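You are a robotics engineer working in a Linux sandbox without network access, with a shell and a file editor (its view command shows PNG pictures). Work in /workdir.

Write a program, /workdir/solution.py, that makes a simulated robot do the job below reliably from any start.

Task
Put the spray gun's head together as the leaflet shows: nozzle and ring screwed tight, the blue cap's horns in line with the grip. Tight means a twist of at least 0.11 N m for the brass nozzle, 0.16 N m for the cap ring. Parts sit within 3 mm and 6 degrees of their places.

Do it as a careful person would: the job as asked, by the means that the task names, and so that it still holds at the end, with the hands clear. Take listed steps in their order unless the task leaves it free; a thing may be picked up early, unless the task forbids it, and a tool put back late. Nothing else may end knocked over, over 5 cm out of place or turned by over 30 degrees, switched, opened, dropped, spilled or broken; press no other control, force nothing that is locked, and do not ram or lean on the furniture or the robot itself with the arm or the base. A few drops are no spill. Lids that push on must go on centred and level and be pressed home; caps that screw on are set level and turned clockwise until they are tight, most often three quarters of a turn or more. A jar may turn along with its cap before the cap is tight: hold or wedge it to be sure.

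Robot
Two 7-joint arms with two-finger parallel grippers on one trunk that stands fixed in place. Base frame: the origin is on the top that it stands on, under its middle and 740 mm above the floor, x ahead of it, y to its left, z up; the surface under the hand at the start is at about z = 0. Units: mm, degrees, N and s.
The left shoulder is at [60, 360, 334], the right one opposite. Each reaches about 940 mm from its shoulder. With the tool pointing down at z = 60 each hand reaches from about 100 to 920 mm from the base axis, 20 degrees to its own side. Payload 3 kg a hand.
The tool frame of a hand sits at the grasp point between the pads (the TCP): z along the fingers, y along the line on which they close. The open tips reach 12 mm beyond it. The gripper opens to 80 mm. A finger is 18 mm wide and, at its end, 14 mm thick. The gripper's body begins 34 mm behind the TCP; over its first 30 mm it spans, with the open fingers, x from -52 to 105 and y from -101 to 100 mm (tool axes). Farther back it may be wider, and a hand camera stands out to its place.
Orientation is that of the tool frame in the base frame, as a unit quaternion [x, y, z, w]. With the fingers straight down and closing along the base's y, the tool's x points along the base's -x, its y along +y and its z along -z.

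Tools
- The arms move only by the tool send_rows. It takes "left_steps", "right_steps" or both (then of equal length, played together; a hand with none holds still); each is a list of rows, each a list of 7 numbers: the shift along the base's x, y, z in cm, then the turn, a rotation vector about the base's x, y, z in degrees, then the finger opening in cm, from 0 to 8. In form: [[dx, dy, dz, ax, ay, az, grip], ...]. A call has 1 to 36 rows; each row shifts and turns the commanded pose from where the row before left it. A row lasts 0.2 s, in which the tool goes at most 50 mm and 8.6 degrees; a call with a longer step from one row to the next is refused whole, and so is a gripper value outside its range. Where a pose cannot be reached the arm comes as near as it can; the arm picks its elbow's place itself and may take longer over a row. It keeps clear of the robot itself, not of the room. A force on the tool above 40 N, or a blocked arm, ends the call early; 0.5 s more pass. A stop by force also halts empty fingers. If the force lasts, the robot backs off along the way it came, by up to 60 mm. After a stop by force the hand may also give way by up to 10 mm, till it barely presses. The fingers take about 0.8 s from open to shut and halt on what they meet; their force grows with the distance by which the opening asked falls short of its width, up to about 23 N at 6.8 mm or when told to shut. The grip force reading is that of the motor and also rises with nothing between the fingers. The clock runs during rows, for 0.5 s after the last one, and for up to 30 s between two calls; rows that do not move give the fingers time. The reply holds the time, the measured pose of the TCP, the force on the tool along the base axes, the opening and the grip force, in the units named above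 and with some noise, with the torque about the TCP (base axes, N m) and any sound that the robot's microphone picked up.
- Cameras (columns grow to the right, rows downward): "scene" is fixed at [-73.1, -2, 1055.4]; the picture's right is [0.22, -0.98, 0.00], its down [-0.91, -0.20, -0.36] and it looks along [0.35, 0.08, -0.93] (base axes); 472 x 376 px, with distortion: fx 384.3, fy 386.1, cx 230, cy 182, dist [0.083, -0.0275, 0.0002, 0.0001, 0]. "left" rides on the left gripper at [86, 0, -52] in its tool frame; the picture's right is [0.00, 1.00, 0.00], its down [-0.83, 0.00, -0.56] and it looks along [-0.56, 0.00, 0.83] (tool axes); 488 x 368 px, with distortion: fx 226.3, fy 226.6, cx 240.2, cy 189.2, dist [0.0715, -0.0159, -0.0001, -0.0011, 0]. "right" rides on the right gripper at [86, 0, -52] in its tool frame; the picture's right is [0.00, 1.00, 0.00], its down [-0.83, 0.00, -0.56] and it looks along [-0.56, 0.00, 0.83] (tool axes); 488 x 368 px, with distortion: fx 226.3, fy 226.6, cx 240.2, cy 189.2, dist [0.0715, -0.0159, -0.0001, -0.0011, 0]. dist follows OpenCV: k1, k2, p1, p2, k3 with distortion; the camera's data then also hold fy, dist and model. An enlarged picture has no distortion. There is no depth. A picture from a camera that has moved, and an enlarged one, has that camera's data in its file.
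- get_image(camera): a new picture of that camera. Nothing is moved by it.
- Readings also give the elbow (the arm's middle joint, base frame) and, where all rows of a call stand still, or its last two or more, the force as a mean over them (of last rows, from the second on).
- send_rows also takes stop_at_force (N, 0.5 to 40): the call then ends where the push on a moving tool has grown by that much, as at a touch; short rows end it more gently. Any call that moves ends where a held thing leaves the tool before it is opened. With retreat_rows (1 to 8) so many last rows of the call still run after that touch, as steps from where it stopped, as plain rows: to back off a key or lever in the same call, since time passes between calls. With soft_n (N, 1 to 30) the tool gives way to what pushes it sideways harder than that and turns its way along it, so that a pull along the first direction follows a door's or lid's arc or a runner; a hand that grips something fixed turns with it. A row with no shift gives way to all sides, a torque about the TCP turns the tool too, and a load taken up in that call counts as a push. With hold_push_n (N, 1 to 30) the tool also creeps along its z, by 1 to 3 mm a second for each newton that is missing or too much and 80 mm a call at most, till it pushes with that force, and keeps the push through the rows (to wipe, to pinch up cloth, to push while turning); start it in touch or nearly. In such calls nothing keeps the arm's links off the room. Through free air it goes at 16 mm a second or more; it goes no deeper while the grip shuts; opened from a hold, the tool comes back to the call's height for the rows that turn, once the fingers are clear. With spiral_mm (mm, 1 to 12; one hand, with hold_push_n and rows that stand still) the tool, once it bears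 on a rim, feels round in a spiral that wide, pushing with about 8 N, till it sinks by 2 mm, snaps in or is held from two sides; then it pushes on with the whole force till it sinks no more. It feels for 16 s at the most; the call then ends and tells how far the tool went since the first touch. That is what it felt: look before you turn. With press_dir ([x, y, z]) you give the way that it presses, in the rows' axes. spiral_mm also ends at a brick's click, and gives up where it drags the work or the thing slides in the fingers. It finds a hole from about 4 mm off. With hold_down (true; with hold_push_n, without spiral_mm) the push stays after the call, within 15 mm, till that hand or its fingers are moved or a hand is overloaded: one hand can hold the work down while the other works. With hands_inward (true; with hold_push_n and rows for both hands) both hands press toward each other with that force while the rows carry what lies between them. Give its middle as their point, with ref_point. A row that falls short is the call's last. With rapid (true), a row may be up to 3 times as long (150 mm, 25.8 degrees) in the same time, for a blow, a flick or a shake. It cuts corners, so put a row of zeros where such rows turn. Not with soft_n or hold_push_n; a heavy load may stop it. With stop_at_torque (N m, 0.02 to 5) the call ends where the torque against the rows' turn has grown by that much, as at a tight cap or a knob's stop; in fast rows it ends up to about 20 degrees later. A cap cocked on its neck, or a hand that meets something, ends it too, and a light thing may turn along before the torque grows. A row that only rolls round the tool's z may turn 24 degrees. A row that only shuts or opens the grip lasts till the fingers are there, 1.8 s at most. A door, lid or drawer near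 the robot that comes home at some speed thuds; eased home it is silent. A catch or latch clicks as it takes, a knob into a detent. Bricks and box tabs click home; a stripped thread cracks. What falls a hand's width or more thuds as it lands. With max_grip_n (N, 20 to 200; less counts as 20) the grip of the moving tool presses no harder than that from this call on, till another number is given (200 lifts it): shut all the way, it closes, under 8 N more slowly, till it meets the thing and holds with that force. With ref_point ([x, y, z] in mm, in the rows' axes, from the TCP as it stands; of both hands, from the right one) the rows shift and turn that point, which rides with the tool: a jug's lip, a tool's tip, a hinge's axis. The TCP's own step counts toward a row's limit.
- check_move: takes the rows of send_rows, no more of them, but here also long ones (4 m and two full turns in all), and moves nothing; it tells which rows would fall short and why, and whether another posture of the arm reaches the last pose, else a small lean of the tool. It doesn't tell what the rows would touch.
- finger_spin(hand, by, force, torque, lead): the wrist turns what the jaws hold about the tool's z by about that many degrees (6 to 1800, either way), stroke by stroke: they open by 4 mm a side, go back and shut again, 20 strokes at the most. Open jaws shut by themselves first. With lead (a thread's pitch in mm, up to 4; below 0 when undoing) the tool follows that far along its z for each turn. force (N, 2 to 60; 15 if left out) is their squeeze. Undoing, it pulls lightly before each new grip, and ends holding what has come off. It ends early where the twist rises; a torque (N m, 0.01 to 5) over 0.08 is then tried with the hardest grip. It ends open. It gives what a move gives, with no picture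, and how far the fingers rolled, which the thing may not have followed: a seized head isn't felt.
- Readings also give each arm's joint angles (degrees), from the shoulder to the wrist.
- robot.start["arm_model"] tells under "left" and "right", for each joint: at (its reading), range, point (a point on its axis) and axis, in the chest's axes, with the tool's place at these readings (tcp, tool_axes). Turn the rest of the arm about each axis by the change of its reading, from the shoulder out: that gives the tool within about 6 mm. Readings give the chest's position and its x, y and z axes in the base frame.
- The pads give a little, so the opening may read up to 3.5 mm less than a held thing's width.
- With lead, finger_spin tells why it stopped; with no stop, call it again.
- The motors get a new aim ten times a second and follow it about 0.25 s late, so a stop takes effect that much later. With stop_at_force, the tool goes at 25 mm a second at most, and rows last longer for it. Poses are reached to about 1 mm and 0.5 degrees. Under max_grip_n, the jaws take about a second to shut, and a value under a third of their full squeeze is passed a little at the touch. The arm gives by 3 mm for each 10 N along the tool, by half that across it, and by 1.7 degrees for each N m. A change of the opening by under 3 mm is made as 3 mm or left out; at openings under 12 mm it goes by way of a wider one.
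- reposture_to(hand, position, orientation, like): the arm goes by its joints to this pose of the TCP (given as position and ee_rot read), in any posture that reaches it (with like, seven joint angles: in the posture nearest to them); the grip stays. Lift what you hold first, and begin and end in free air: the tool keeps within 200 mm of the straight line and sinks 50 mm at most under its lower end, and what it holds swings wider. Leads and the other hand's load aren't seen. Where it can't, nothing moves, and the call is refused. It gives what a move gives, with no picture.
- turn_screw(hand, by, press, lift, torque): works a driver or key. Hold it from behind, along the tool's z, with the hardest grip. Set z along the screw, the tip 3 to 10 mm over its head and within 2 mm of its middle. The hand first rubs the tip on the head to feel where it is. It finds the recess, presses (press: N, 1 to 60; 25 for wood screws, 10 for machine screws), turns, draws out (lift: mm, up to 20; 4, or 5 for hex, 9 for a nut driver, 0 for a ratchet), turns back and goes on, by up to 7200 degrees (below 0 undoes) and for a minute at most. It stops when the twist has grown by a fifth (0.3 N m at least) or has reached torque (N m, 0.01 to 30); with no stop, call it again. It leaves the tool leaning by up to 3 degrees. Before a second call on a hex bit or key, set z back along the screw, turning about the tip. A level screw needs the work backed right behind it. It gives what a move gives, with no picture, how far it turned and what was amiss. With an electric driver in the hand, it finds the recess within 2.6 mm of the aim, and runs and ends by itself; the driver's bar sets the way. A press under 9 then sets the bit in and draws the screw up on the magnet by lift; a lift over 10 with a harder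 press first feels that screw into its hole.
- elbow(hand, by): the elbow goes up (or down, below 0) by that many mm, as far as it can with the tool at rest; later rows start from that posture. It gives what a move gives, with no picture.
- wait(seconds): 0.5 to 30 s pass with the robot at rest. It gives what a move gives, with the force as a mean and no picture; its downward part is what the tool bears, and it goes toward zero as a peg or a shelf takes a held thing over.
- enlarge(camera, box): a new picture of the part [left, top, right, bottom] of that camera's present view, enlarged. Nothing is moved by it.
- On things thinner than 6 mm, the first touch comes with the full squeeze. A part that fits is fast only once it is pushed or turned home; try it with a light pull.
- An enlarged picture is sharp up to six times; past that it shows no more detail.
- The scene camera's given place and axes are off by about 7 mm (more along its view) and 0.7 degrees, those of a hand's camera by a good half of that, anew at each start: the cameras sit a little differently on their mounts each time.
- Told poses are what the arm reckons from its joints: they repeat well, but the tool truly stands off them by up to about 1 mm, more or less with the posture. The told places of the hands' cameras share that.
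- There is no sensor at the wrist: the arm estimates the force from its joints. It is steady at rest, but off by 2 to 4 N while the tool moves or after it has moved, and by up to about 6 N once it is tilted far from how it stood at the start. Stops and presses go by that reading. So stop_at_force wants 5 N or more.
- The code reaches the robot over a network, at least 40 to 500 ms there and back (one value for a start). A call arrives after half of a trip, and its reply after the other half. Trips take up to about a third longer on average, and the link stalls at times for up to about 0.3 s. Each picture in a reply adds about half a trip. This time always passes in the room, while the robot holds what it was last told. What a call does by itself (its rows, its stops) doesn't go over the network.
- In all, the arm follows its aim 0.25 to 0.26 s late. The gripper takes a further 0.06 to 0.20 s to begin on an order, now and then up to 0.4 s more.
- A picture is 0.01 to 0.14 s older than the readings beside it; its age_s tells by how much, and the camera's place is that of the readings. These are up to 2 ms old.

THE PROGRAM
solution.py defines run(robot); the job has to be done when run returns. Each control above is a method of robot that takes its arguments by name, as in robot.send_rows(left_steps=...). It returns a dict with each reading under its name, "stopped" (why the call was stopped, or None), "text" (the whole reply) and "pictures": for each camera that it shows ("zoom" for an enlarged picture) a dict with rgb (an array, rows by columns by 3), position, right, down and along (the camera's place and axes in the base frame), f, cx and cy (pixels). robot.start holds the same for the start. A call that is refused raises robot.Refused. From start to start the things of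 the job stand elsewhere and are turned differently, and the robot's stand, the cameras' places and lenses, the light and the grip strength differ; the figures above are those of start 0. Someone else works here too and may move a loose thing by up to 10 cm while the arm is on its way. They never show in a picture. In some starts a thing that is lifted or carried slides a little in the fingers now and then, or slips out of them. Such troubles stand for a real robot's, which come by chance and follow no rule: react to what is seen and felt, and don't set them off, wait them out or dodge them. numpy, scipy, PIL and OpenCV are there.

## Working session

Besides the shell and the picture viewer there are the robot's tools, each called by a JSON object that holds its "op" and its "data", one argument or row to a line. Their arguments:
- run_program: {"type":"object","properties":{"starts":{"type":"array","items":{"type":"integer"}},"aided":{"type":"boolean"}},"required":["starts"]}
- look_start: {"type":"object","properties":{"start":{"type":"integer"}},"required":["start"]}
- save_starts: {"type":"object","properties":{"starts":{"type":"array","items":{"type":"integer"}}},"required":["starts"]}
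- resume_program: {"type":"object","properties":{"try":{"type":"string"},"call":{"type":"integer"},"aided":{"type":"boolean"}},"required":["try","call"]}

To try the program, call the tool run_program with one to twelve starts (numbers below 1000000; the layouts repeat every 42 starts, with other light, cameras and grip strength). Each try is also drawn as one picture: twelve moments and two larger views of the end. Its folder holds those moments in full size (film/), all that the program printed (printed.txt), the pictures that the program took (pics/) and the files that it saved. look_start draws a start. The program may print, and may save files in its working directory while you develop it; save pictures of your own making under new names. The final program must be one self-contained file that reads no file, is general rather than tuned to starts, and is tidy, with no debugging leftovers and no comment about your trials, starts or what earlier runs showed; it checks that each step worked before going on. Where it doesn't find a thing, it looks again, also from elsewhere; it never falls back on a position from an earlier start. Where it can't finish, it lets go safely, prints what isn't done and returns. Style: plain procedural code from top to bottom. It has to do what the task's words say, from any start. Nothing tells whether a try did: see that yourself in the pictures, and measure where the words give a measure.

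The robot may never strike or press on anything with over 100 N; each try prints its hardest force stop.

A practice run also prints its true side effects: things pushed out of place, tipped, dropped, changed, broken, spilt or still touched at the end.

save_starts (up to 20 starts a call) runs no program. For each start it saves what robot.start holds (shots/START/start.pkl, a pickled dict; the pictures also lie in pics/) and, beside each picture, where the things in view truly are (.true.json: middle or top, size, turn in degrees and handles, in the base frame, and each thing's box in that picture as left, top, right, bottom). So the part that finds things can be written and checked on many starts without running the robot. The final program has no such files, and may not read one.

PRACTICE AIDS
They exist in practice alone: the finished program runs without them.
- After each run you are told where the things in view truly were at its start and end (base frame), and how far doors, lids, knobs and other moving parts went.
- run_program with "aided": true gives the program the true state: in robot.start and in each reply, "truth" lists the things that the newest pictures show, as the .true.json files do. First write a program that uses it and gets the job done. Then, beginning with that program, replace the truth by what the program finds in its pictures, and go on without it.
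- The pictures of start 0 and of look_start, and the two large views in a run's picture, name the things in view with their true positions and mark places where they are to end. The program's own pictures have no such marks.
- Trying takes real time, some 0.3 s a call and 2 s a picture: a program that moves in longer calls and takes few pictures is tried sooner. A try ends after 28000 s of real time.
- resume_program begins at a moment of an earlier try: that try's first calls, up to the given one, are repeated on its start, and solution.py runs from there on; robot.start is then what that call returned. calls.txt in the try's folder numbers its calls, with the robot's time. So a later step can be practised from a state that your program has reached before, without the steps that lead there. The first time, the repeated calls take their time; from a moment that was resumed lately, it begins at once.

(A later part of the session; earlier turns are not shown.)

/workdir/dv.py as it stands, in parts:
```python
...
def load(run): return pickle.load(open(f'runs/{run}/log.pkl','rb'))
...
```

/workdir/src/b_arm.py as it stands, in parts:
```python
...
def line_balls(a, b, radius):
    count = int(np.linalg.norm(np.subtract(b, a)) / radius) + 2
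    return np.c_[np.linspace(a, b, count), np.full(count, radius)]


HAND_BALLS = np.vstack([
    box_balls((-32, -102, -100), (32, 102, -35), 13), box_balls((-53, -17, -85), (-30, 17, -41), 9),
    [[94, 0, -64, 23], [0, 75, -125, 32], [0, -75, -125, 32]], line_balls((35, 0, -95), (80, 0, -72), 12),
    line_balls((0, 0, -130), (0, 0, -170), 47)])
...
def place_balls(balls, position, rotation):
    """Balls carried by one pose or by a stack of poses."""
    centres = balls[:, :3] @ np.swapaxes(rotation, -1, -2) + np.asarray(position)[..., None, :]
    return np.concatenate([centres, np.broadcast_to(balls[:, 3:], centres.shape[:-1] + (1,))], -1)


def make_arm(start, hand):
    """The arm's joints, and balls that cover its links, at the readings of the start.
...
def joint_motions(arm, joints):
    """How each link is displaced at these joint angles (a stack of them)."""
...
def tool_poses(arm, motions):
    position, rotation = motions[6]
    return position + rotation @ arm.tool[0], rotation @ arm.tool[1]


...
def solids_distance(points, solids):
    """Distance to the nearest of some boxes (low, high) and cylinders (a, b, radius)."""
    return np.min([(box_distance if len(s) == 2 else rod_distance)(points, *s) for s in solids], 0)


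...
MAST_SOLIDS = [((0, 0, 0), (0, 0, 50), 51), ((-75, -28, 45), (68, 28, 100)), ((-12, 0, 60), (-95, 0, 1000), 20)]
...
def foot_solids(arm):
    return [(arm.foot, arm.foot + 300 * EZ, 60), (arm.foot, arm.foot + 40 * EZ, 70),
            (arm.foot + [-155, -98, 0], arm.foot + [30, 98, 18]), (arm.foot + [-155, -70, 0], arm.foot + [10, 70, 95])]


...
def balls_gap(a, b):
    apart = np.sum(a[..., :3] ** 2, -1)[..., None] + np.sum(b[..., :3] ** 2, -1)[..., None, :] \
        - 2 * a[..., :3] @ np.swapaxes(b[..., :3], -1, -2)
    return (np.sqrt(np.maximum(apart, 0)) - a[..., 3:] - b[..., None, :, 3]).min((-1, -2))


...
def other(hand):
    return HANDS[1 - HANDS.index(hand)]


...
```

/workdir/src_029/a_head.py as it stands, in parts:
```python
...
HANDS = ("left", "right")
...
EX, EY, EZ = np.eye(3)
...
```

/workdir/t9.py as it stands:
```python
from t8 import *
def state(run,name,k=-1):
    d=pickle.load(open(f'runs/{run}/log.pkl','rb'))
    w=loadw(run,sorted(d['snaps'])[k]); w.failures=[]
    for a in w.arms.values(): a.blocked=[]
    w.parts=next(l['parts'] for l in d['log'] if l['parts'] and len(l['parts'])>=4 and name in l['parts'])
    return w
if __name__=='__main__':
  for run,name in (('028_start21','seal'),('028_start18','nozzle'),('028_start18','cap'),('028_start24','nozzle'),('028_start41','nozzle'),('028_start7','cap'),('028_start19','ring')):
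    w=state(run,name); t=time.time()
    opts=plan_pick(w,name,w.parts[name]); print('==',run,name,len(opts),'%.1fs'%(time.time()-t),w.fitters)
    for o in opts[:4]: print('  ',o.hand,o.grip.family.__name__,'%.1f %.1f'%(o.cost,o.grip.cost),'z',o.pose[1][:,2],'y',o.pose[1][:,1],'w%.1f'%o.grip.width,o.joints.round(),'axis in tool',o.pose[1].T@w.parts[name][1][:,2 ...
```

```bash
cd /workdir && cat lg.sh; sed -n 1,400p runs/030_start21/dbg.txt | cut -c1-330 | grep -v "^   board\|SNAP" | sed -n 10,75p
```

```text
#!/bin/bash
# lg.sh run from-pattern to-pattern : condensed log
sed -n "/${2:-.}/,/${3:-ZZZ}/p" runs/$1/dbg.txt | sed -E 's/ q\[[^]]*\]//; s/ T\[[^,]*,[^,]*,/ Tz[/; s/stop_at_force/saf/; s/ +/ /g; s/send_r //; s/'"'"'//g' | cut -c1-${W:-190}
  [20] 20.0 repost r  p[474.7, -142.4, 533.3] F[0.6, 1.0, 0.5] T[-0.38, 0.4, 0.03] w80.0/0.0 q[21, -8, 2, 97, 12, 102, 6] dq0  
  [21] 22.0 repost r  p[381.8, -388.4, 537.9] F[1.8, 0.8, -0.1] T[-0.02, 0.42, 0.02] w80.0/0.0 q[-4, -40, 0, 125, 0, 95, -40] dq1  
  [22] 23.2 send_r l  p[299.1, 561.0, 457.4] F[0.5, -0.4, 0.2] T[0.23, 0.04, -0.01] w32.2/0.1 q[-40, -45, 0, 140, 0, 85, -40]  
  [23] 24.9 repost l  p[365.9, 438.0, 230.2] F[-1.2, 1.6, -0.5] T[-0.09, -0.14, 0.01] w32.2/0.1 q[-9, -21, -12, 154, 10, 66, -27] dq0  
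  [24] 26.5 repost l  p[238.7, 344.1, 59.5] F[1.0, -0.5, 0.2] T[0.05, -0.03, -0.07] w32.2/0.1 q[13, 4, -16, 169, 19, 47, -14] dq9  
   recognise seal [209.5 330.9  11.5] 45 [ 86.  52. 100.]
GRIP seal left False turning_grips [207.8 332.6  21.6] [-0.4 -0.2 -0.9] [-0.2  1.  -0.2] [-10.3   0.    9.9] 3.6
  [26] 34.0 send_r l  p[230.0, 345.4, 65.3] F[1.7, -0.1, -0.6] T[-0.05, -0.04, -0.13] w32.2/0.0 q[106, 60, -82, 171, 76, 85, -52]  
  [27] 35.0 send_r l {'stop_at_force': 12} p[227.2, 343.1, 60.6] F[1.1, 0.3, -0.5] T[0.0, 0.03, -0.01] w32.2/0.1 q[106, 60, -81, 171, 77, 85, -51]  ["left hand out of reach, approached as far as the arm can: row 2 (row 2: the arm would meet the robot's body; short by 7.0 mm and 0.0 degrees)"]
  [28] 35.8 send_r l {'stop_at_force': 20} p[229.5, 344.5, 65.3] F[0.3, 0.1, -0.7] T[0.02, -0.16, -0.13] w32.2/0.1 q[107, 60, -82, 171, 76, 85, -50]  
The seal: the fingers did not get round it. Beginning again.
  [29] 38.6 repost l  p[165.1, 201.0, 150.7] F[0.9, -3.5, 0.6] T[0.22, -0.12, -0.47] w32.2/0.0 q[64, 11, -43, 159, 40, 92, -15] dq3  
  [30] 40.8 repost l  p[279.2, 273.9, 365.4] F[0.8, -0.2, 2.0] T[0.28, -0.33, -0.23] w32.2/0.1 q[26, -38, -10, 147, 5, 101, 19] dq1  
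   recognise seal [ 300.1 -142.7    9.5] 93 [8. 0. 7.]
   recognise seal [ 220.1 -119.6   18.4] 88 [30.  0.  2.]
   recognise seal [ 235.1 -145.2    7.8] 28 [ 3.  0. 21.]
   recognise nozzle [200.1 -32.2   9.7] 89 [ 72.  87. 100.]
   recognise baffle [287.8 392.2  13.6] 1 [65. 68. 99.]
   recognise cap [ 196.3 -100.5   18.3] 0 [ 73.  68. 100.]
   recognise ring [379.4 -15.6  21.5] 1 [69. 98. 98.]
  [39] 48.5 repost l  p[358.5, 145.1, 454.5] F[-0.2, -2.0, 0.9] T[0.25, -0.27, 0.0] w32.2/0.1 q[30, -16, -3, 117, 14, 108, 29] dq2  
   recognise seal [212.5 329.5   9.9] 44 [ 73.  76. 100.]
   recognise nozzle [201.2 -32.4   9. ] 91 [68. 91. 99.]
   recognise baffle [288.9 392.2  12.8] 1 [79. 73. 99.]
   recognise cap [ 197.6 -100.2   18. ] 0 [ 76.  94. 100.]
   recognise ring [380.5 -15.7  20.7] 1 [68. 89. 99.]
  [46] 64.4 repost l  p[474.2, 56.1, 280.4] F[-1.6, 0.3, -1.0] T[-0.08, -0.35, -0.06] w32.2/0.0 q[-1, -9, 30, 141, 68, 42, 32] dq2  
  [47] 66.8 repost l  p[315.6, 374.9, 137.9] F[0.8, 1.3, 2.2] T[-0.09, 0.03, 0.17] w32.2/0.0 q[-32, -2, 64, 166, 122, -24, 35] dq3  
  [48] 68.7 repost l  p[214.3, 341.3, 69.2] F[0.5, -0.5, 0.2] T[0.09, 0.09, 0.08] w32.2/0.0 q[-72, 27, 75, 166, 139, -20, 55] dq1  
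   recognise seal [209.9 327.4   9.8] 44 [75. 37. 69.]
GRIP seal left False turning_grips [205.4 328.5  19.6] [-0.1 -0.2 -1. ] [ 0.2 -1.   0.2] [ 9.6  0.  11.6] 3.6
  [50] 73.8 send_r l  p[212.7, 338.8, 68.0] F[1.5, 0.6, 0.8] T[0.06, 0.04, -0.08] w32.2/0.1 q[-71, 27, 75, 166, 138, -20, 54]  
  [51] 75.7 send_r l {'stop_at_force': 12} p[208.1, 333.6, 41.3] F[1.6, -0.9, 0.8] T[0.17, 0.11, 0.07] w32.2/0.1 q[-55, 25, 62, 167, 132, -12, 62]  ["left hand out of reach, approached as far as the arm can: row 5 (row 5: the arm would meet the robot's body; short by 7.0 mm and 0.0 degrees)"]
  [52] 77.4 send_r l {'stop_at_force': 20} p[213.5, 338.3, 67.9] F[1.5, -1.0, -0.1] T[0.13, 0.03, -0.09] w32.2/0.2 q[-71, 26, 75, 166, 138, -20, 54]  
The seal: the fingers did not get round it. Beginning again.
  [53] 80.4 repost l  p[487.9, 459.0, 157.6] F[-1.6, 0.4, 1.2] T[-0.19, 0.15, -0.14] w32.2/0.0 q[-94, 16, 88, 148, 106, -4, 68] dq1  
  [54] 82.2 repost l  p[517.5, 418.8, 194.5] F[-1.0, 0.9, -0.6] T[-0.18, -0.14, 0.05] w32.2/0.0 q[-64, -8, 53, 150, 83, 34, 50] dq0  
  [55] 84.2 repost l  p[436.6, 250.9, 282.7] F[-0.2, 0.0, 0.0] T[-0.01, 0.08, -0.13] w32.2/0.0 q[-21, -22, 24, 149, 45, 67, 33] dq1  
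  [56] 86.0 repost l  p[280.0, 270.9, 365.2] F[1.8, -2.1, -0.7] T[0.24, 0.07, -0.22] w32.2/0.0 q[18, -37, -3, 146, 7, 101, 16] dq1  
   recognise seal [ 272.  -143.7    9.4] 91 [ 5.  0. 31.]
   recognise seal [ 219.9 -119.2   18.3] 90 [28.  1.  4.]
   recognise seal [ 304.1 -142.4    9.4] 92 [8. 0. 1.]
   recognise nozzle [200.2 -31.8   9.6] 89 [ 70.  87. 100.]
   recognise baffle [287.9 392.5  13.7] 1 [65. 68. 99.]
   recognise cap [ 196.4 -100.3   18. ] 0 [ 70.  69. 100.]
   recognise ring [379.5 -15.4  21.1] 2 [69. 98. 98.]
  [65] 94.1 repost l  p[359.6, 145.0, 454.9] F[-0.4, -1.4, 0.4] T[0.27, 0.06, -0.11] w32.2/0.1 q[24, -16, 2, 116, 15, 108, 27] dq1  
   recognise seal [212.1 329.6   9.9] 44 [ 72.  77. 100.]
   recognise nozzle [201.  -32.1   9. ] 90 [69. 91. 99.]
   recognise baffle [288.7 392.5  12.9] 1 [79. 73. 99.]
   recognise cap [ 197.3 -100.    18.3] 0 [ 75.  94. 100.]
   recognise ring [380.5 -15.7  20.7] 1 [71. 88. 99.]
  [72] 109.7 repost l  p[447.5, 431.0, 416.3] F[-0.8, -0.2, -0.3] T[0.1, -0.35, 0.04] w32.2/0.1 q[-17, -17, 1, 123, 10, 94, 5] dq0  
  [73] 111.8 repost l  p[296.2, 705.4, 386.4] F[0.2, 0.1, 0.4] T[0.18, -0.07, 0.03] w32.2/0.0 q[-58, -19, 0, 129, 5, 79, -17] dq1  
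  [74] 114.5 repost l  p[-15.9, 793.3, 364.3] F[0.0, -0.7, 0.6] T[0.16, -0.09, 0.02] w32.2/0.0 q[-101, -20, 1, 135, 0, 65, -40] dq1  
  [75] 115.7 send_r r  p[381.8, -388.5, 537.8] F[-0.1, 0.4, 0.0] T[-0.02, 0.13, -0.05] w32.2/0.0 q[-4, -40, 0, 125, 0, 95, -40]  
  [76] 119.3 repost r  p[510.2, -132.6, 460.2] F[0.0, 0.0, -1.9] T[-0.08, 0.25, -0.06] w32.2/0.0 q[9, -9, 18, 108, -1, 83, 3] dq0  
  [77] 121.0 repost r  p[425.4, 175.4, 340.3] F[0.1, -1.6, 0.1] T[-0.01, 0.07, -0.11] w32.2/0.1 q[22, 22, 35, 92, 0, 71, 46] dq1  
  [78] 123.4 repost r  p[231.8, 315.0, 113.6] F[1.7, 0.9, 1.6] T[-0.33, 0.09, 0.2] w32.2/0.1 q[34, 52, 44, 96, -3, 40, 74] dq2  
  [79] 124.3 repost r  p[231.5, 315.4, 63.7] F[1.6, -0.7, 2.9] T[-0.17, 0.09, 0.07] w32.2/0.0 q[36, 57, 41, 95, -4, 37, 73] dq3  
   recognise seal [209.5 329.9  11.8] 45 [ 83.  59. 100.]
GRIP seal right False turning_grips [206.4 328.6  21.7] [-0.3  0.2 -0.9] [0.2 1.  0.2] [-10.    0.   10.5] 2.4
  [81] 129.6 send_r r  p[225.2, 316.4, 66.5] F[3.5, -1.5, 0.6] T[-0.1, 0.48, 0.18] w32.2/0.0 q[40, 53, 37, 97, -7, 33, 78]  ["right hand out of reach, approached as far as the arm can: row 2 (row 2: the arm would meet the robot's body; short by 5.0 mm and 4.0 degrees)"]
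  [82] 130.3 send_r r {'stop_at_force': 20} p[225.8, 316.5, 66.3] F[3.3, -1.6, 0.5] T[-0.11, 0.46, 0.15] w32.2/0.1 q[40, 53, 37, 97, -7, 34, 78]  ["right hand out of reach, approached as far as the arm can: row 1 (row 1: the arm would meet the robot's body; short by 4.0 mm and 4.0 degrees)"]
The seal: the fingers did not get round it. Beginning again.
  [83] 132.9 repost r  p[391.5, 194.7, 641.8] F[1.1, 1.1, 0.7] T[-0.43, 0.13, 0.07] w32.2/0.1 q[24, 7, 29, 76, 29, 75, 104] dq1  
```

```bash
cd /workdir && grep -B3 -A6 "!!\|leant\|blocked\|passed its limit" runs/030_start21/dbg.txt | cut -c1-400; echo; grep -B8 -A6 "leant\|blocked\|passed its limit" runs/030_start9/dbg.txt | cut -c1-400; echo; sed -n 1,400p runs/030_start4/dbg.txt | cut -c1-330 | grep -v "^   board\|SNAP" | sed -n 14,60p
```

```text
  [331] 633.2 send_r l {'stop_at_force': 20} p[229.5, 345.3, 64.3] F[-0.1, 0.1, -1.1] T[0.11, -0.12, -0.15] w32.2/0.1 q[106, 59, -82, 171, 76, 84, -50]  
The seal: the fingers did not get round it. Beginning again.
SNAP 331 633.2
  [332] 635.7 repost l  p[177.2, 293.2, 47.8] F[-1.3, -2.8, 1.3] T[0.34, -0.16, -0.39] w32.2/0.1 q[99, 47, -66, 162, 59, 83, -58] dq43 stopped (left hand): the arm was blocked (forearm on something outside); the commanded pose is now the measured one ['the left forearm leant on something, up to 41 N', 'stops so far: 1', 'stopped (left hand): the arm was blocked (forearm on something outside); the 
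  [333] 637.1 repost l  p[229.2, 345.6, 64.6] F[-2.3, -1.6, 0.2] T[0.19, -0.33, -0.17] w32.2/0.0 q[106, 56, -83, 171, 74, 81, -50] dq3  ['stops so far: 1']
  [334] 639.0 send_r l {'stop_at_force': 20} p[229.3, 345.5, 94.4] F[0.1, -1.1, 0.6] T[0.32, -0.14, -0.18] w32.2/0.0 q[112, 58, -93, 173, 68, 85, -47]  ['stops so far: 1']
  [335] 641.0 repost l  p[188.0, 308.6, 82.7] F[-1.5, -2.8, -0.7] T[0.22, 0.13, -0.23] w32.2/0.0 q[72, 29, -68, 165, 49, 82, -44] dq3  ['stops so far: 1']
  [336] 642.8 repost l  p[265.4, 299.7, 144.7] F[-1.6, -2.9, -1.6] T[-0.02, -0.09, -0.37] w32.2/0.1 q[34, 6, -45, 156, 34, 84, -43] dq2  ['stops so far: 1']
  [337] 644.6 repost l  p[348.3, 416.4, 270.1] F[-0.9, -1.6, -1.0] T[0.05, -0.08, -0.19] w32.2/0.1 q[-2, -19, -23, 148, 17, 85, -42] dq0  ['stops so far: 1']
  [338] 646.4 repost l  p[299.4, 560.8, 457.7] F[-0.4, 0.4, 0.3] T[0.09, -0.07, -0.12] w32.2/0.0 q[-41, -45, 0, 140, 0, 85, -40] dq1  ['stops so far: 1']

SNAP 140 307.2
  [141] 310.4 send_r l  p[309.3, -4.8, 216.0] F[-0.6, 0.6, -0.5] T[-0.1, -0.14, -0.18] w58.3/0.1 q[55, -8, 1, 147, -1, 40, 39]  
  [142] 313.8 repost l  p[363.1, -37.0, 259.9] F[-1.7, 1.3, 0.5] T[-0.15, -0.17, -0.14] w58.3/0.1 q[46, -1, 8, 130, -8, 55, -56] dq17  
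  [143] 316.5 repost l  p[403.1, -88.5, 81.0] F[-3.8, 2.0, -0.6] T[-0.19, -0.38, 0.07] w58.3/0.0 q[12, 35, 40, 122, -37, 36, -132] dq0  
   recognise ring [402.2 -91.3  19.7] 0 [79. 41. 90.]
   board [ 0.9 -0. ] [1.]
GRIP ring left True seating_grips [402.2 -91.3  28.9] [-0. -0. -1.] [-0.5 -0.9  0. ] [ 0.   0.  19.7] 0.9
  [145] 319.2 send_r l  p[402.2, -91.2, 78.7] F[-2.0, -0.6, 1.8] T[0.11, -0.17, -0.06] w58.3/0.0 q[12, 35, 39, 121, -38, 36, -132]  
  [146] 322.8 send_r l {'stop_at_force': 12} p[403.0, -95.9, 49.6] F[-2.2, 1.8, 0.6] T[-0.3, -0.31, -0.14] w58.3/0.1 q[15, 39, 36, 120, -41, 34, -129] stopped in row 7 (left hand): the arm was blocked (forearm on something outside); the commanded pose is now the measured one ['the left forearm leant on something, up to 59 N', 'hardest press of base, trunk or arm so far: 58 N', 'stops so far: 1', '
  [147] 324.7 send_r l {'stop_at_force': 20} p[401.7, -90.8, 79.0] F[-2.2, 1.3, -0.2] T[-0.13, -0.29, -0.19] w58.3/0.0 q[12, 35, 39, 122, -38, 36, -132]  ['hardest press of base, trunk or arm so far: 58 N', 'stops so far: 1']
The ring: the fingers did not get round it. Beginning again.
SNAP 147 324.7
  [148] 327.0 repost l  p[442.8, -56.5, 180.5] F[-2.1, 2.4, -1.4] T[-0.29, -0.31, -0.13] w58.3/0.2 q[17, 22, 33, 115, -18, 58, -92] dq0  ['hardest press of base, trunk or arm so far: 58 N', 'stops so far: 1']
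  [149] 331.0 repost l  p[409.7, -62.5, 350.0] F[-0.7, 1.2, 2.6] T[-0.19, -0.27, -0.05] w58.3/0.3 q[37, 14, 6, 97, 20, 93, 40] dq4  ['hardest press of base, trunk or arm so far: 58 N', 'stops so far: 1']
   recognise ring [403.4 -90.2  19.9] 4 [72. 99. 85.]

   recognise seal [201.  281.3   7.4] 0 [79. 52. 99.]
GRIP seal right False turning_grips [197.9 282.1  17.5] [-0.4  0.1 -0.9] [0.3 1.  0. ] [-9.5  0.  11.5] 2.7
  [27] 37.2 send_r r  p[220.6, 275.7, 61.8] F[0.0, 0.3, -0.5] T[0.01, 0.1, -0.12] w32.6/0.0 q[37, 51, 38, 100, -3, 41, 82]  
  [28] 39.6 send_r r {'stop_at_force': 12} p[209.6, 279.1, 41.8] F[0.4, -0.1, -0.3] T[0.0, 0.12, -0.05] w32.6/0.0 q[39, 53, 37, 99, -4, 39, 82]  ["right hand out of reach, approached as far as the arm can: row 4 (row 4: the arm would meet the robot's body; short by 5.0 mm and 0.0 degrees)"]
  [29] 41.1 send_r r {'stop_at_force': 20} p[219.2, 275.4, 61.4] F[0.7, 0.5, -0.3] T[-0.1, 0.12, -0.14] w32.6/0.1 q[37, 51, 38, 100, -3, 41, 82]  
The seal: the fingers did not get round it. Beginning again.
  [30] 44.7 repost r  p[522.4, 172.5, 602.1] F[0.7, 0.0, 0.8] T[0.03, 0.13, -0.07] w32.6/0.1 q[14, 4, 33, 96, 41, 33, 47] dq0  
  [31] 46.5 repost r  p[580.0, -268.4, 531.9] F[-0.8, -0.3, 0.3] T[0.12, 0.16, -0.09] w32.6/0.1 q[-11, -20, 15, 118, 20, 59, 4] dq2  
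  [32] 49.1 repost r  p[300.2, -560.5, 457.5] F[-0.7, 1.7, 0.0] T[-0.04, 0.0, -0.13] w32.6/0.1 q[-41, -45, 0, 140, 0, 85, -40] dq1  
  [33] 51.4 repost l  p[268.7, 228.6, 356.3] F[2.1, 0.4, -1.3] T[0.16, 0.27, 0.01] w80.0/0.1 q[24, -36, -2, 148, 11, 98, 22] dq1  
   recognise seal [ 209.6 -172.3   18.2] 42 [ 4. 12. 85.]
   recognise seal [ 238.5 -203.3    9.3] 89 [5. 0. 0.]
   recognise seal [ 268.7 -191.6    8.4] 30 [ 5.  0. 24.]
   recognise nozzle [ 186.7 -137.1    9.1] 90 [68. 82. 99.]
   recognise baffle [211.8  56.7  11.2] 34 [ 79.  79. 100.]
   recognise cap [ 305.4 -127.6   26.9] 0 [ 80.  82. 100.]
   recognise ring [ 303.6 -117.7   31.7] 94 [15. 32. 97.]
   recognise ring [ 192.3 -110.1   19.2] 28 [ 19.  17. 100.]
  [43] 60.9 repost l  p[354.9, 101.5, 446.8] F[1.1, -0.5, -1.8] T[0.12, 0.36, -0.07] w80.0/0.1 q[28, -13, 4, 115, 17, 106, 32] dq3  
   recognise seal [201.6 281.3   7.2] 21 [73. 52. 97.]
   recognise nozzle [ 187.1 -137.4    9.5] 90 [61. 90. 99.]
   recognise baffle [212.1  56.8  11.9] 35 [ 83.  82. 100.]
   recognise cap [ 306.  -128.1   26.9] 0 [ 77.  84. 100.]
   recognise ring [403.3  43.9  21.3] 1 [64. 92. 91.]
  [50] 77.8 repost l  p[465.8, 406.8, 411.2] F[0.9, -1.1, -0.4] T[0.15, 0.04, 0.01] w80.0/0.0 q[-14, -15, 2, 122, 11, 92, 8] dq1  
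  [51] 80.6 repost l  p[312.3, 703.1, 384.5] F[0.2, -1.7, 0.1] T[0.38, -0.15, -0.04] w80.0/0.1 q[-58, -18, 2, 128, 6, 79, -16] dq0  
  [52] 83.3 repost l  p[-16.5, 793.1, 365.1] F[1.6, -1.5, -2.7] T[0.25, 0.2, 0.13] w80.0/0.0 q[-101, -20, 1, 135, 0, 65, -40] dq1  
  [53] 86.9 repost r  p[533.5, -331.4, 391.4] F[-0.6, 1.7, 0.3] T[-0.06, 0.03, -0.09] w32.6/0.0 q[-13, -11, 17, 120, -2, 78, 2] dq1  
  [54] 89.5 repost r  p[477.3, 83.5, 260.0] F[-0.7, 0.5, 0.0] T[-0.03, -0.05, -0.1] w32.6/0.0 q[18, 23, 30, 100, -4, 71, 44] dq2  
  [55] 91.0 repost r  p[222.4, 281.1, 110.5] F[0.8, 1.4, -1.7] T[-0.06, 0.04, -0.03] w32.6/0.1 q[35, 51, 43, 93, -10, 56, 75] dq1  
  [56] 91.9 repost r  p[222.5, 281.3, 61.7] F[0.1, -0.2, 0.2] T[0.03, 0.02, -0.17] w32.6/0.2 q[38, 55, 39, 92, -10, 52, 73] dq2  
   recognise seal [201.3 281.2   4.8] 1 [71. 51. 98.]
GRIP seal right False carrying_grips [198.8 281.2  16.8] [-0.4  0.  -0.9] [0. 1. 0.] [-9.5  0.  13.6] 13.9
  [58] 97.3 send_r r  p[220.9, 280.7, 61.4] F[-0.4, -0.2, 0.0] T[0.14, 0.08, -0.12] w32.6/0.0 q[38, 55, 39, 92, -9, 52, 73]  
  [59] 99.2 send_r r {'stop_at_force': 12} p[208.5, 281.4, 34.3] F[0.6, -0.4, -0.7] T[0.08, 0.11, -0.09] w32.6/0.1 q[40, 57, 38, 92, -10, 50, 73]  ["right hand out of reach, approached as far as the arm can: row 5 (row 5: the arm would meet the robot's body; short by 5.0 mm and 0.0 degrees)"]
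  [60] 101.0 send_r r {'stop_at_force': 20} p[220.1, 280.7, 61.8] F[0.4, -0.7, -0.5] T[-0.04, 0.14, -0.32] w32.6/0.2 q[38, 55, 39, 92, -9, 52, 73]  
The seal: the fingers did not get round it. Beginning again.
  [61] 103.1 repost r  p[265.4, 228.2, 366.2] F[-1.5, 0.0, -0.6] T[0.01, -0.05, -0.07] w32.6/0.2 q[61, 21, 2, 86, 27, 89, 58] dq1  
   recognise seal [ 208.4 -180.9    8.7] 36 [ 5. 14. 85.]
   recognise seal [ 243.1 -205.9    9.4] 86 [4. 0. 4.]
   recognise seal [ 268.  -190.2    8.9] 35 [ 5.  0. 73.]
   recognise nozzle [ 186.  -136.4    9.4] 90 [71. 82. 99.]
   recognise baffle [210.8  57.2  11.5] 34 [ 82.  78. 100.]
   recognise cap [ 304.6 -126.4   27. ] 0 [ 80.  85. 100.]
   recognise ring [401.4  45.4  21. ] 1 [ 74.  77. 100.]
  [70] 110.8 repost r  p[352.1, 101.7, 456.9] F[0.1, 1.2, 0.9] T[-0.13, 0.12, -0.04] w32.6/0.1 q[51, 10, -3, 87, 24, 104, 49] dq4  
   recognise seal [199.2 282.4   7.2] 21 [74. 52. 99.]
```

```bash
cd /workdir && grep -h "check_m\|check" runs/022*/printed.txt | head -8 | cut -c1-600; ls runs/022*; ls *.py; grep -c "would meet the robot" runs/0*/dbg.txt | grep -v ":0"; grep -h "REFUSED" runs/0[23]*/dbg.txt | cut -c1-260 | sed 's/\[[0-9]*\]//' | sort | uniq -c | sort -rn | head
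```

```text
calls.txt
film
film.png
log.pkl
pics
printed.txt
probe.pkl
solution.py
am.py
base0.py
devhead.py
dv.py
e.py
e0.py
e1.py
e10.py
e11.py
e2.py
e3.py
e4.py
e5.py
e6.py
e7.py
e8.py
e9.py
ed.py
ex0.py
lib.py
mc.py
mont.py
p1.py
sm.py
snap.py
solution.py
t1.py
t10.py
t11.py
t12.py
t13.py
t2.py
t3.py
t4.py
t5.py
t6.py
t7.py
t8.py
t9.py
tab.py
tr.py
v1.py
v10.py
v11.py
v12.py
v13.py
v14.py
v15.py
v16.py
v17.py
v18.py
v2.py
v3.py
v4.py
v5.py
v6.py
v7.py
v8.py
v9.py
runs/021_start3/dbg.txt:1
runs/029_start21/dbg.txt:19
runs/029_start4/dbg.txt:1
runs/030_start21/dbg.txt:23
runs/030_start4/dbg.txt:2
     26    REFUSED reposture_to it found no way there; nothing moved
```

```bash
cd /workdir && head -c 3000 runs/022*/printed.txt; tail -60 runs/022*/solution.py | head -30; head -30 runs/030_start21/calls.txt | cut -c1-200
```

```text
  [1] 1.7 wait r {'seconds': 1} p[553.2, -223.2, 427.1] F[-0.1, 0.0, 0.0] T[-0.02, 0.0, -0.01] w80.1/0.1 q[10, -9, 5, 115, 1, 74, 15]  ['head pan, tilt: [4.3, 67.8]']
  [4] 5.1 repost l  p[478.9, 424.4, 435.8] F[2.0, -0.4, 0.6] T[0.15, 0.35, -0.05] w80.1/0.1 q[-14, -25, 5, 129, 2, 76, -10] dq1  ['head pan, tilt: [4.3, 67.8]']
  [5] 6.9 repost l  p[359.7, 611.1, 489.9] F[0.8, -0.2, -0.6] T[0.07, 0.03, 0.03] w80.1/0.0 q[-40, -30, 0, 125, 0, 85, -40] dq0  ['head pan, tilt: [4.3, 67.8]']
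  [6] 9.8 repost r  p[329.9, 60.6, 329.9] F[1.0, 0.9, 2.3] T[-0.1, -0.02, 0.19] w80.1/0.1 q[54, -8, 3, 128, 1, 60, 87] dq3  ['head pan, tilt: [4.3, 67.8]']
dict_keys(['stopped', 'text', 'right hand would fall short', 'pictures']) right hand would fall short: row 1, 2, 3, 4, 5, 6, 7, 8, 9, 10, 11, 12, 13, 14, 15, 16, 17, 18, 19, 20, 21, 22, 23, 24, 25, 26, 27, 28, 29, 30, 31, 32, 33, 34 (row 1: the arm would meet the robot's body; short by 102.0 mm and 49.0 degrees; no clear posture reaches the last pose from here)
dict_keys(['stopped', 'text', 'right hand would fall short', 'pictures']) right hand would fall short: row 26, 27, 28, 29, 30, 31, 32, 33, 34 (row 26: the arm would meet the robot's body; short by 10.0 mm and 0.0 degrees; no clear posture reaches the last pose from here)
dict_keys(['stopped', 'text', 'right hand would fall short', 'pictures']) right hand would fall short: row 1, 2, 3, 4, 5, 6, 7, 8, 9, 10, 11, 12, 13, 14, 15, 16, 17, 18, 19, 20, 21, 22, 23, 24, 25, 26, 27, 28, 29, 30, 31, 32, 33, 34 (row 1: the arm would meet the robot's body; short by 30.0 mm and 23.0 degrees; no clear posture reaches the last pose from here)
calls 6 pics 2 real 155 cpu 1
            elif kind==2: goal=np.array([60,360,rng.uniform(100,350)]); start=goal+unit([rng.uniform(0,1),-1,0])*350
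            else: goal=np.array([rng.uniform(200,330),600,rng.uniform(20,250)]); start=goal*[1,0,1]+[0,200,0]
            rows=[[*((start-p)/10),*rotvec(R2@R.T),8.]]+[[*(unit(goal-start)*1.0),0,0,0,8.]]*33
            r=robot._r.check_move(right_steps=[list(map(float,x)) for x in rows])
            out.append((kind,start,unit(goal-start),R2,r['text'],{a:b for a,b in r.items() if a not in('pictures','text')}))
            if k<3: print(r.keys(),r['text'][:700])
    pickle.dump((out,w.reading,w.arms),open('probe.pkl','wb'))

import pickle as _pk, time as _tm, traceback as _tb
np.set_printoptions(suppress=True,linewidth=220,precision=1)
class Spy:
    """logs calls and pictures"""
    def __init__(s,robot,verbose=True):
        s._r=robot; s.h="right"; s.start=robot.start; s.Refused=robot.Refused; s.log=[]; s.n=0; s.last=robot.start; s.tag=''; s.verbose=verbose; s.w=None; s.t0=_tm.time(); s.truth=None; s.snaps={}
    def __getattr__(s,name):
        f=getattr(s._r,name)
        def call(**kw):
            try: r=f(**kw)
            except s.Refused as e:
                print(f'  [{s.n}] REFUSED',name,str(e)[:300]); raise
            s.n+=1
            if r.get('truth'): s.truth={t['name']:t for t in r['truth']}
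            if r.get('pictures'):
                for c,p in r['pictures'].items():
                    w=s.w
                    s.log.append(dict(n=s.n,tag=s.tag,camera=kw.get('camera'),pic=p,state={k:v for k,v in s.last.items() if k not in('pictures','text','truth')},truth=r.get('truth'),
                        mount=w and dict(w.mount),told_mount=w and dict(w.told_mount),gun=w and w.gun,board=w and w.board,leaflet=w and w.leaflet,parts=w and dict(w.parts),seated=w and dict(w.seated),held=w and dict(w.held),stack=w and (w.stack_top,w.stack_radius),by=_tb.extract_stack()[-4].name))
            elif 't' in r:
                s.last=r
                h=kw.get('hand') or ('left' if 'left_steps' in kw else 'right' if 'right_steps' in kw else getattr(s,'h','right')); s.h=h
1 1.6 s wait
2 1.6 s get_image
3 1.7 s get_image
4 1.8 s enlarge
5 1.9 s enlarge
6 2.1 s enlarge
7 2.2 s enlarge
8 4.1 s reposture_to
9 5.7 s reposture_to
10 5.8 s get_image
11 7.8 s reposture_to
12 7.8 s get_image
13 8.8 s enlarge
14 8.9 s enlarge
15 9.1 s enlarge
16 9.4 s enlarge
17 9.9 s enlarge
18 10.3 s enlarge
19 13.4 s enlarge
20 20.0 s reposture_to
21 22.0 s reposture_to
22 23.2 s send_rows
23 24.9 s reposture_to
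24 26.5 s reposture_to
25 26.5 s enlarge
26 34.0 s send_rows
27 35.0 s send_rows
28 35.8 s send_rows
29 38.6 s reposture_to
30 40.8 s reposture_to
```

```bash
cd /workdir && cat > t14.py <<'EOF'
from t9 import *
import re
rows=[]
for d in sorted(glob.glob('runs/02[6-9]_*')+glob.glob('runs/03*')):
    if not os.path.exists(d+'/dbg.txt') or not os.path.exists(d+'/log.pkl'): continue
    st=pickle.load(open(d+'/log.pkl','rb'))['start']
    if 'arm_model' not in st: continue
    arms={h:make_arm(st,h) for h in HANDS}; q={h:np.array(st[h+'_joint angles']) for h in HANDS}
    for l in open(d+'/dbg.txt'):
        m=re.match(r'\s+\[(\d+)\] [\d.]+ (\w+) +([lr]) .*q\[([^\]]*)\]',l)
        if not m: continue
        h='left' if m.group(3)=='l' else 'right'; q[h]=np.array(eval(m.group(4)),float)
        rows.append((d[5:],int(m.group(1)),h,q[h].copy(),q[other(h)].copy(),'would meet' in l,arms))
def comps(h,qa,qb,arms):
    a,b=arms[h],arms[other(h)]
    ma,mb=joint_motions(a,qa[None]),joint_motions(b,qb[None])
    T=tool_poses(a,ma); H=place_balls(HAND_BALLS,*T)[0]
    z=HAND_BALLS[:,2]; cam=HAND_BALLS[:,0]>34
    G={'box':H[~cam&(z>-120)],'cam':H[cam],'flange':H[~cam&(z<=-120)],'l5':place_balls(a.links[5],*ma[5])[0],'l4':place_balls(a.links[4],*ma[4])[0]}
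    O={'ownL1':place_balls(a.links[1],*ma[1])[0],'othL1':place_balls(b.links[1],*mb[1])[0]}
    out={}
    for g,B in G.items():
        for nm,arm in (('ownF',a),('othF',b)): out[g+'-'+nm]=(solids_distance(B[:,:3],foot_solids(arm))-B[:,3]).min()
        for o,C in O.items():
            if g=='l4' and o=='ownL1': out[g+'-'+o]=balls_gap(B[-3:],C)
            else: out[g+'-'+o]=balls_gap(B,C)
    out['hand-fore']=balls_gap(np.vstack([G['box'],G['cam']]),G['l4'])
    return out
C=[comps(r[2],r[3],r[4],r[6]) for r in rows]; keys=list(C[0]); M=np.array([[c[k] for k in keys] for c in C]); B=np.array([r[5] for r in rows])
print(len(rows),B.sum())
for j,k in enumerate(keys): print(k,np.sort(M[~B,j])[[0,1,2,5,10,20]].round(),'boundary',np.sort(M[B,j])[:6].round())
seen=set()
for r,m in zip(rows,M):
    if r[5]:
        key=tuple((r[3]/6).round())
        if key in seen: continue
        seen.add(key); o=np.argsort(m)[:5]; print(r[0],r[1],r[2],r[3].astype(int).tolist(),' '.join(f'{keys[j]}={m[j]:.0f}' for j in o))
EOF
OMP_NUM_THREADS=1 python3 t14.py
```

```text
6351 45
box-ownF [40. 40. 42. 44. 45. 48.] boundary [38. 41. 42. 42. 42. 43.]
box-othF [27. 27. 27. 29. 33. 34.] boundary [78. 97. 97. 98. 98. 98.]
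box-ownL1 [ 50.  77. 102. 108. 117. 119.] boundary [106. 118. 118. 118. 118. 119.]
box-othL1 [30. 32. 32. 37. 42. 47.] boundary [138. 138. 138. 138. 138. 139.]
cam-ownF [27. 28. 29. 29. 30. 55.] boundary [27. 27. 27. 27. 28. 30.]
cam-othF [37. 37. 38. 40. 40. 44.] boundary [30. 30. 30. 30. 30. 31.]
cam-ownL1 [18. 42. 59. 66. 92. 94.] boundary [95. 95. 95. 95. 96. 97.]
cam-othL1 [37. 38. 38. 48. 54. 70.] boundary [102. 102. 105. 106. 106. 107.]
flange-ownF [57. 57. 61. 61. 62. 66.] boundary [56. 57. 59. 59. 60. 60.]
flange-othF [31. 32. 33. 33. 33. 37.] boundary [109. 117. 117. 117. 117. 117.]
flange-ownL1 [18. 39. 42. 46. 46. 49.] boundary [33. 40. 40. 42. 42. 42.]
flange-othL1 [22. 24. 26. 28. 31. 37.] boundary [113. 113. 113. 113. 113. 113.]
l5-ownF [65. 65. 70. 70. 71. 75.] boundary [64. 64. 64. 65. 66. 66.]
l5-othF [49. 52. 52. 59. 64. 67.] boundary [135. 141. 141. 141. 141. 141.]
l5-ownL1 [20. 20. 26. 26. 27. 31.] boundary [16. 16. 17. 17. 18. 19.]
l5-othL1 [37. 42. 43. 48. 51. 57.] boundary [110. 110. 110. 110. 110. 110.]
l4-ownF [36. 44. 44. 45. 48. 83.] boundary [36. 42. 43. 45. 45. 45.]
l4-othF [66. 71. 72. 74. 79. 98.] boundary [96. 98. 98. 98. 98. 98.]
l4-ownL1 [-10.  -4.  -3.  -3.   3.  34.] boundary [-10.  -3.  -3.   0.   1.   1.]
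l4-othL1 [42. 48. 59. 60. 63. 71.] boundary [68. 77. 79. 79. 80. 80.]
hand-fore [52. 52. 52. 52. 52. 52.] boundary [52. 52. 52. 52. 52. 52.]
029_start21 35 left [-73, 24, 79, 168, 138, -17, 55] l5-ownL1=19 l4-ownL1=40 flange-ownL1=42 box-ownF=45 hand-fore=52
029_start21 60 left [-53, 23, 61, 168, 130, -10, 64] l4-ownL1=33 box-ownF=44 l5-ownL1=46 hand-fore=52 flange-ownF=60
029_start21 163 left [-76, -25, 90, 174, 57, 53, -39] l4-ownL1=1 cam-ownF=27 l4-ownF=45 hand-fore=62 box-ownF=93
029_start21 187 left [-50, 24, 59, 167, 131, -10, 65] l4-ownL1=39 box-ownF=46 l5-ownL1=51 hand-fore=52 flange-ownF=62
029_start21 317 left [-57, 24, 64, 167, 133, -12, 62] l4-ownL1=40 l5-ownL1=43 box-ownF=47 hand-fore=52 flange-ownF=63
029_start21 421 left [-56, 24, 64, 168, 132, -11, 62] l4-ownL1=34 l5-ownL1=40 box-ownF=41 hand-fore=52 flange-ownF=57
029_start21 423 left [-82, 26, 85, 167, 141, -22, 50] l5-ownL1=18 flange-ownL1=33 box-ownF=47 l4-ownL1=49 hand-fore=52
029_start4 32 right [39, 55, 37, 97, -4, 41, 79] cam-othF=37 hand-fore=52 l4-othL1=90 box-othF=97 l4-othF=106
030_start21 27 left [106, 60, -81, 171, 77, 85, -51] l4-ownL1=-3 cam-ownF=28 l4-ownF=43 hand-fore=57 box-ownF=93
030_start21 51 left [-55, 25, 62, 167, 132, -12, 62] l4-ownL1=39 box-ownF=44 l5-ownL1=46 hand-fore=52 flange-ownF=61
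030_start21 81 right [40, 53, 37, 97, -7, 33, 78] cam-othF=31 hand-fore=52 l4-othL1=80 l4-othF=98 box-othF=99
030_start21 187 left [-76, -27, 90, 174, 58, 54, -40] l4-ownL1=0 cam-ownF=27 l4-ownF=45 hand-fore=62 box-ownF=94
030_start21 236 left [-44, -52, 98, 174, 67, 63, -30] l4-ownL1=-10 cam-ownF=30 l4-ownF=36 hand-fore=60 cam-ownL1=97
030_start4 28 right [39, 53, 37, 99, -4, 39, 82] cam-othF=33 hand-fore=52 l4-othL1=68 box-othF=97 l4-othF=105
030_start4 59 right [40, 57, 38, 92, -10, 50, 73] cam-othF=38 hand-fore=52 l4-othL1=77 box-othF=78 l4-othF=96
```

```bash
cd /workdir && cat >> t14.py <<'EOF'
print()
for k in ('box-othF','box-othL1','cam-othL1','flange-othL1','cam-ownL1','flange-ownL1','l4-othL1','cam-othF'):
    j=keys.index(k); print(k,[(rows[i][0],rows[i][1],round(M[i,j])) for i in np.argsort(M[:,j])[:9]])
EOF
OMP_NUM_THREADS=1 python3 t14.py | tail -8; cat t7.py | head -40
```

```text
box-othF [('029_start24', 229, 27), ('029_start24', 230, 27), ('029_start24', 235, 27), ('029_start24', 234, 27), ('029_start24', 338, 27), ('029_start24', 238, 29), ('029_start24', 296, 31), ('029_start24', 298, 31), ('029_start24', 245, 31)]
box-othL1 [('029_start24', 338, 30), ('029_start24', 298, 32), ('029_start24', 296, 32), ('029_start24', 238, 32), ('029_start24', 245, 33), ('029_start24', 302, 37), ('029_start24', 304, 37), ('029_start24', 233, 40), ('029_start24', 231, 40)]
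cam-othL1 [('026_start3', 30, 37), ('029_start24', 142, 38), ('029_start24', 144, 38), ('029_start24', 134, 39), ('029_start24', 170, 40), ('029_start24', 141, 48), ('029_start24', 178, 50), ('029_start24', 138, 51), ('029_start24', 172, 51)]
flange-othL1 [('029_start24', 338, 22), ('029_start24', 238, 24), ('029_start24', 296, 26), ('029_start24', 298, 26), ('029_start24', 245, 27), ('029_start24', 302, 28), ('029_start24', 304, 28), ('029_start24', 236, 31), ('029_start24', 241, 31)]
cam-ownL1 [('030_start21', 233, 18), ('030_start21', 411, 42), ('029_start21', 159, 59), ('030_start21', 334, 65), ('029_start21', 165, 66), ('030_start21', 238, 66), ('030_start21', 189, 67), ('030_start21', 109, 68), ('030_start21', 335, 73)]
flange-ownL1 [('026_start7', 158, 18), ('029_start21', 423, 33), ('026_start7', 157, 39), ('030_start21', 260, 40), ('030_start21', 259, 40), ('030_start21', 212, 42), ('030_start21', 213, 42), ('030_start21', 314, 42), ('030_start21', 316, 42)]
l4-othL1 [('026_start0', 126, 42), ('026_start0', 123, 48), ('029_start4', 83, 59), ('029_start4', 85, 59), ('026_start0', 104, 60), ('026_start3', 134, 60), ('029_start4', 88, 60), ('026_start7', 26, 62), ('026_start1', 127, 62)]
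cam-othF [('030_start21', 361, 30), ('030_start21', 362, 30), ('030_start21', 383, 30), ('030_start21', 384, 30), ('030_start21', 82, 30), ('030_start21', 81, 31), ('030_start21', 161, 31), ('030_start21', 162, 31), ('030_start4', 28, 33)]
from lib import *
import sys
for run,n,name in (('026_start3',170,'ring'),('026_start7',172,'cap')):
    w=loadw(run,n)
    opts=plan_pick(w,name,w.parts[name])
    seen=[]
    for o in opts:
        if any(o.hand==p.hand and np.abs(o.joints-p.joints).max()<25 for p in seen): continue
        seen.append(o)
        room,own=own_slack(w,o.hand,o.joints[None])
        print(o.hand,o.joints.round(),'cost %.1f grip %.1f'%(o.cost,o.grip.cost),'rest',o.rest,'room,own',room.round(),own.round(),'partner',[partner_slack(w,o.hand,o.joints[None],r).round()[0] for r in REST_POSTURES])
        if len(seen)>9: break
    print([ (h,min([o.cost for o in opts if o.hand==h]+[99])) for h in HANDS])
w=loadw('026_start7',172)
arm=w.arms['right']; m=joint_motions(arm,np.array([[-75.,-12,4,123,-2,69,-35],[-68,-25,-2,130,-1,75,-39]])); b=link_balls(arm,m)
lamp=w.board[0]*[1,1,0]+[-25,-850,405],turn(EZ*-36)@turn(EY*-10)
print((box_distance(local(b[...,:3],lamp),(0,-850,0),(380,0,900))-b[...,3]).min(-1))
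```

```bash
cd /workdir && cat > t15.py <<'EOF'
from t9 import *
import re
ok=[];bad=[]
for d in sorted(glob.glob('runs/02[6-9]_*')+glob.glob('runs/03*')):
    if not os.path.exists(d+'/dbg.txt') or not os.path.exists(d+'/log.pkl'): continue
    st=pickle.load(open(d+'/log.pkl','rb'))['start']
    if 'arm_model' not in st: continue
    arms={h:make_arm(st,h) for h in HANDS}; q={h:np.array(st[h+'_joint angles']) for h in HANDS}
    for l in open(d+'/dbg.txt'):
        m=re.match(r'\s+\[(\d+)\] [\d.]+ (\w+) +([lr]) .*q\[([^\]]*)\]',l)
        if m:
            h='left' if m.group(3)=='l' else 'right'; q0=q[h]; q[h]=np.array(eval(m.group(4)),float); n=int(m.group(1))
            if m.group(2)=='repost': ok.append((d[5:],n,h,q0.copy(),q[h].copy(),q[other(h)].copy(),arms))
        m=re.match(r'\s+refused (\w+) \[([^\]]*)\]',l)
        if m:
            h=m.group(1); bad.append((d[5:],n,h,q[h].copy(),np.array(m.group(2).split(),float),q[other(h)].copy(),arms))
def groups(a,qs):
    ma=joint_motions(a,qs); H=place_balls(HAND_BALLS,*tool_poses(a,ma)); z=HAND_BALLS[:,2]; cam=HAND_BALLS[:,0]>34
    L={f'l{j}':place_balls(b,*ma[j]) for j,b in a.links.items()}
    n=len(line_balls(np.zeros(3),EZ*130,62))
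    L['sh'],L['l1']=L['l1'][:,:n],L['l1'][:,n:]
    return dict(box=H[:,~cam][:,::2],cam=H[:,cam],**L)
def comps(r,line):
    _,_,h,q0,q1,qb,arms=r; a,b=arms[h],arms[other(h)]
    A=groups(a,np.linspace(q0,q1,9) if line else q1[None]); B=groups(b,qb[None]); out={}
    for g,X in A.items():
        out[g+'-mast']=(solids_distance(X[...,:3],MAST_SOLIDS)-X[...,3]).min()
        out[g+'-othF']=(solids_distance(X[...,:3],foot_solids(b))-X[...,3]).min()
        if g in('box','cam','l5','l4'): out[g+'-ownF']=(solids_distance(X[...,:3],foot_solids(a))-X[...,3]).min()
        if g in('box','cam','l5'): out[g+'-ownL']=balls_gap(X,np.concatenate([A['l1'],A['sh']],1)).min()
        for o,Y in B.items(): out[g+'-o'+o]=balls_gap(X,Y[0]).min()
    return out
C=[comps(r,False) for r in ok]; keys=list(C[0]); M=np.array([[c[k] for k in keys] for c in C]); lo=M.min(0)
print(len(ok),len(bad)); print(' '.join(f'{k}={np.sort(M[:,j])[[0,2]].round()}' for j,k in enumerate(keys) if lo[j]<90))
for r in bad:
    for line in (False,True):
        c=comps(r,line); m=np.array([c[k] for k in keys]); o=np.argsort(m)[:5]
        print(*(('   line',) if line else (r[0],r[1],r[2],r[3].astype(int).tolist(),r[4].astype(int).tolist(),r[5].astype(int).tolist(),'\n   end')),' '.join(f'{keys[j]}={m[j]:.0f}'+('!' if m[j]<lo[j] else '') for j in o))
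EOF
OMP_NUM_THREADS=1 python3 t15.py
```

```text
2291 7
box-mast=[14. 17.] box-othF=[33. 33.] box-ownF=[44. 47.] box-ownL=[69. 70.] box-obox=[60. 74.] box-ol1=[75. 79.] box-ol4=[ 84. 150.] box-ol5=[ 74. 122.] box-osh=[53. 70.] cam-mast=[43. 49.] cam-othF=[40. 40.] cam-ownF=[29. 36.] cam-ownL=[18. 66.] cam-ol1=[53. 64.] cam-osh=[37. 40.] l1-mast=[77. 77.] l1-obox=[ 77. 157.] l1-ol5=[ 88. 145.] l2-mast=[22. 38.] l4-mast=[10. 25.] l4-othF=[78. 92.] l4-ownF=[46. 82.] l4-obox=[73. 85.] l4-ol1=[81. 86.] l4-osh=[59. 62.] l5-mast=[16. 18.] l5-othF=[62. 67.] l5-ownF=[73. 75.] l5-ownL=[28. 30.] l5-obox=[38. 62.] l5-ocam=[72. 81.] l5-ol1=[43. 63.] l5-osh=[48. 59.]
029_start4 90 right [14, 54, 59, 98, -11, 44, -111] [50, 22, 27, 137, 2, 33, -135] [-101, -20, 0, 135, 0, 65, -40] 
   end l4-mast=64 box-mast=69 box-othF=100 l5-osh=143 cam-mast=148
   line box-othF=45 l4-mast=64 box-mast=69 box-osh=81 l5-osh=109
029_start41 200 left [78, -23, 8, 146, -13, 62, -111] [73, 8, 14, 143, -26, 38, -114] [-41, -45, 0, 140, 0, 85, -40] 
   end l4-mast=45 box-mast=66 l5-mast=70 l5-ol1=98 l5-osh=100
   line l4-mast=45 l5-mast=61 box-mast=66 box-osh=83 l5-ol2=91!
030_start11 279 left [58, 7, 4, 131, 24, 20, -145] [56, 45, 22, 93, -14, 46, -98] [-4, -40, 0, 125, -1, 95, -39] 
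   end box-othF=70 l4-osh=76 l5-osh=77 l5-othF=87 l5-ol1=90
   line box-othF=70 l4-osh=76 l5-osh=77 l5-othF=87 l5-ol1=90
030_start16 164 left [48, -15, -90, 158, -42, 27, -77] [98, -14, -121, 165, -57, 14, -88] [-41, -45, 0, 140, 0, 85, -41] 
   end l4-ownF=140 l5-ownL=146 box-ownF=165 box-ownL=182 l5-ownF=208
   line l4-ownF=140 l5-ownL=146 box-ownF=165 box-ownL=181 l5-ownF=208
030_start21 208 left [-104, -8, 127, 146, 146, -22, 45] [-96, 7, 138, 170, 150, -25, 60] [-4, -40, 0, 125, 0, 95, -39] 
   end l5-ownL=6! box-ownL=28! box-ownF=38! l5-ownF=53! l4-ownF=101
   line l5-ownL=6! box-ownL=28! box-ownF=38! l5-ownF=53! l4-ownF=101
030_start21 310 left [-110, -13, 112, 159, 115, 3, 36] [-120, -8, 156, 166, 156, -21, 57] [-4, -40, -1, 125, 0, 95, -40] 
   end box-ownF=39! l5-ownL=43 l5-ownF=63! box-ownL=65! l4-ownF=118
   line box-ownF=39! l5-ownL=43 l5-ownF=63! box-ownL=65! l4-ownF=112
030_start9 51 left [60, 42, 14, 92, -11, 64, -178] [52, 40, 28, 85, -31, 91, -103] [-4, -40, -1, 125, 0, 95, -40] 
   end l5-osh=88 l4-osh=92 l5-ol1=95 box-osh=102 l5-othF=109
   line box-othF=58 box-osh=84 l4-osh=87 l5-osh=87 l5-ol1=94
```

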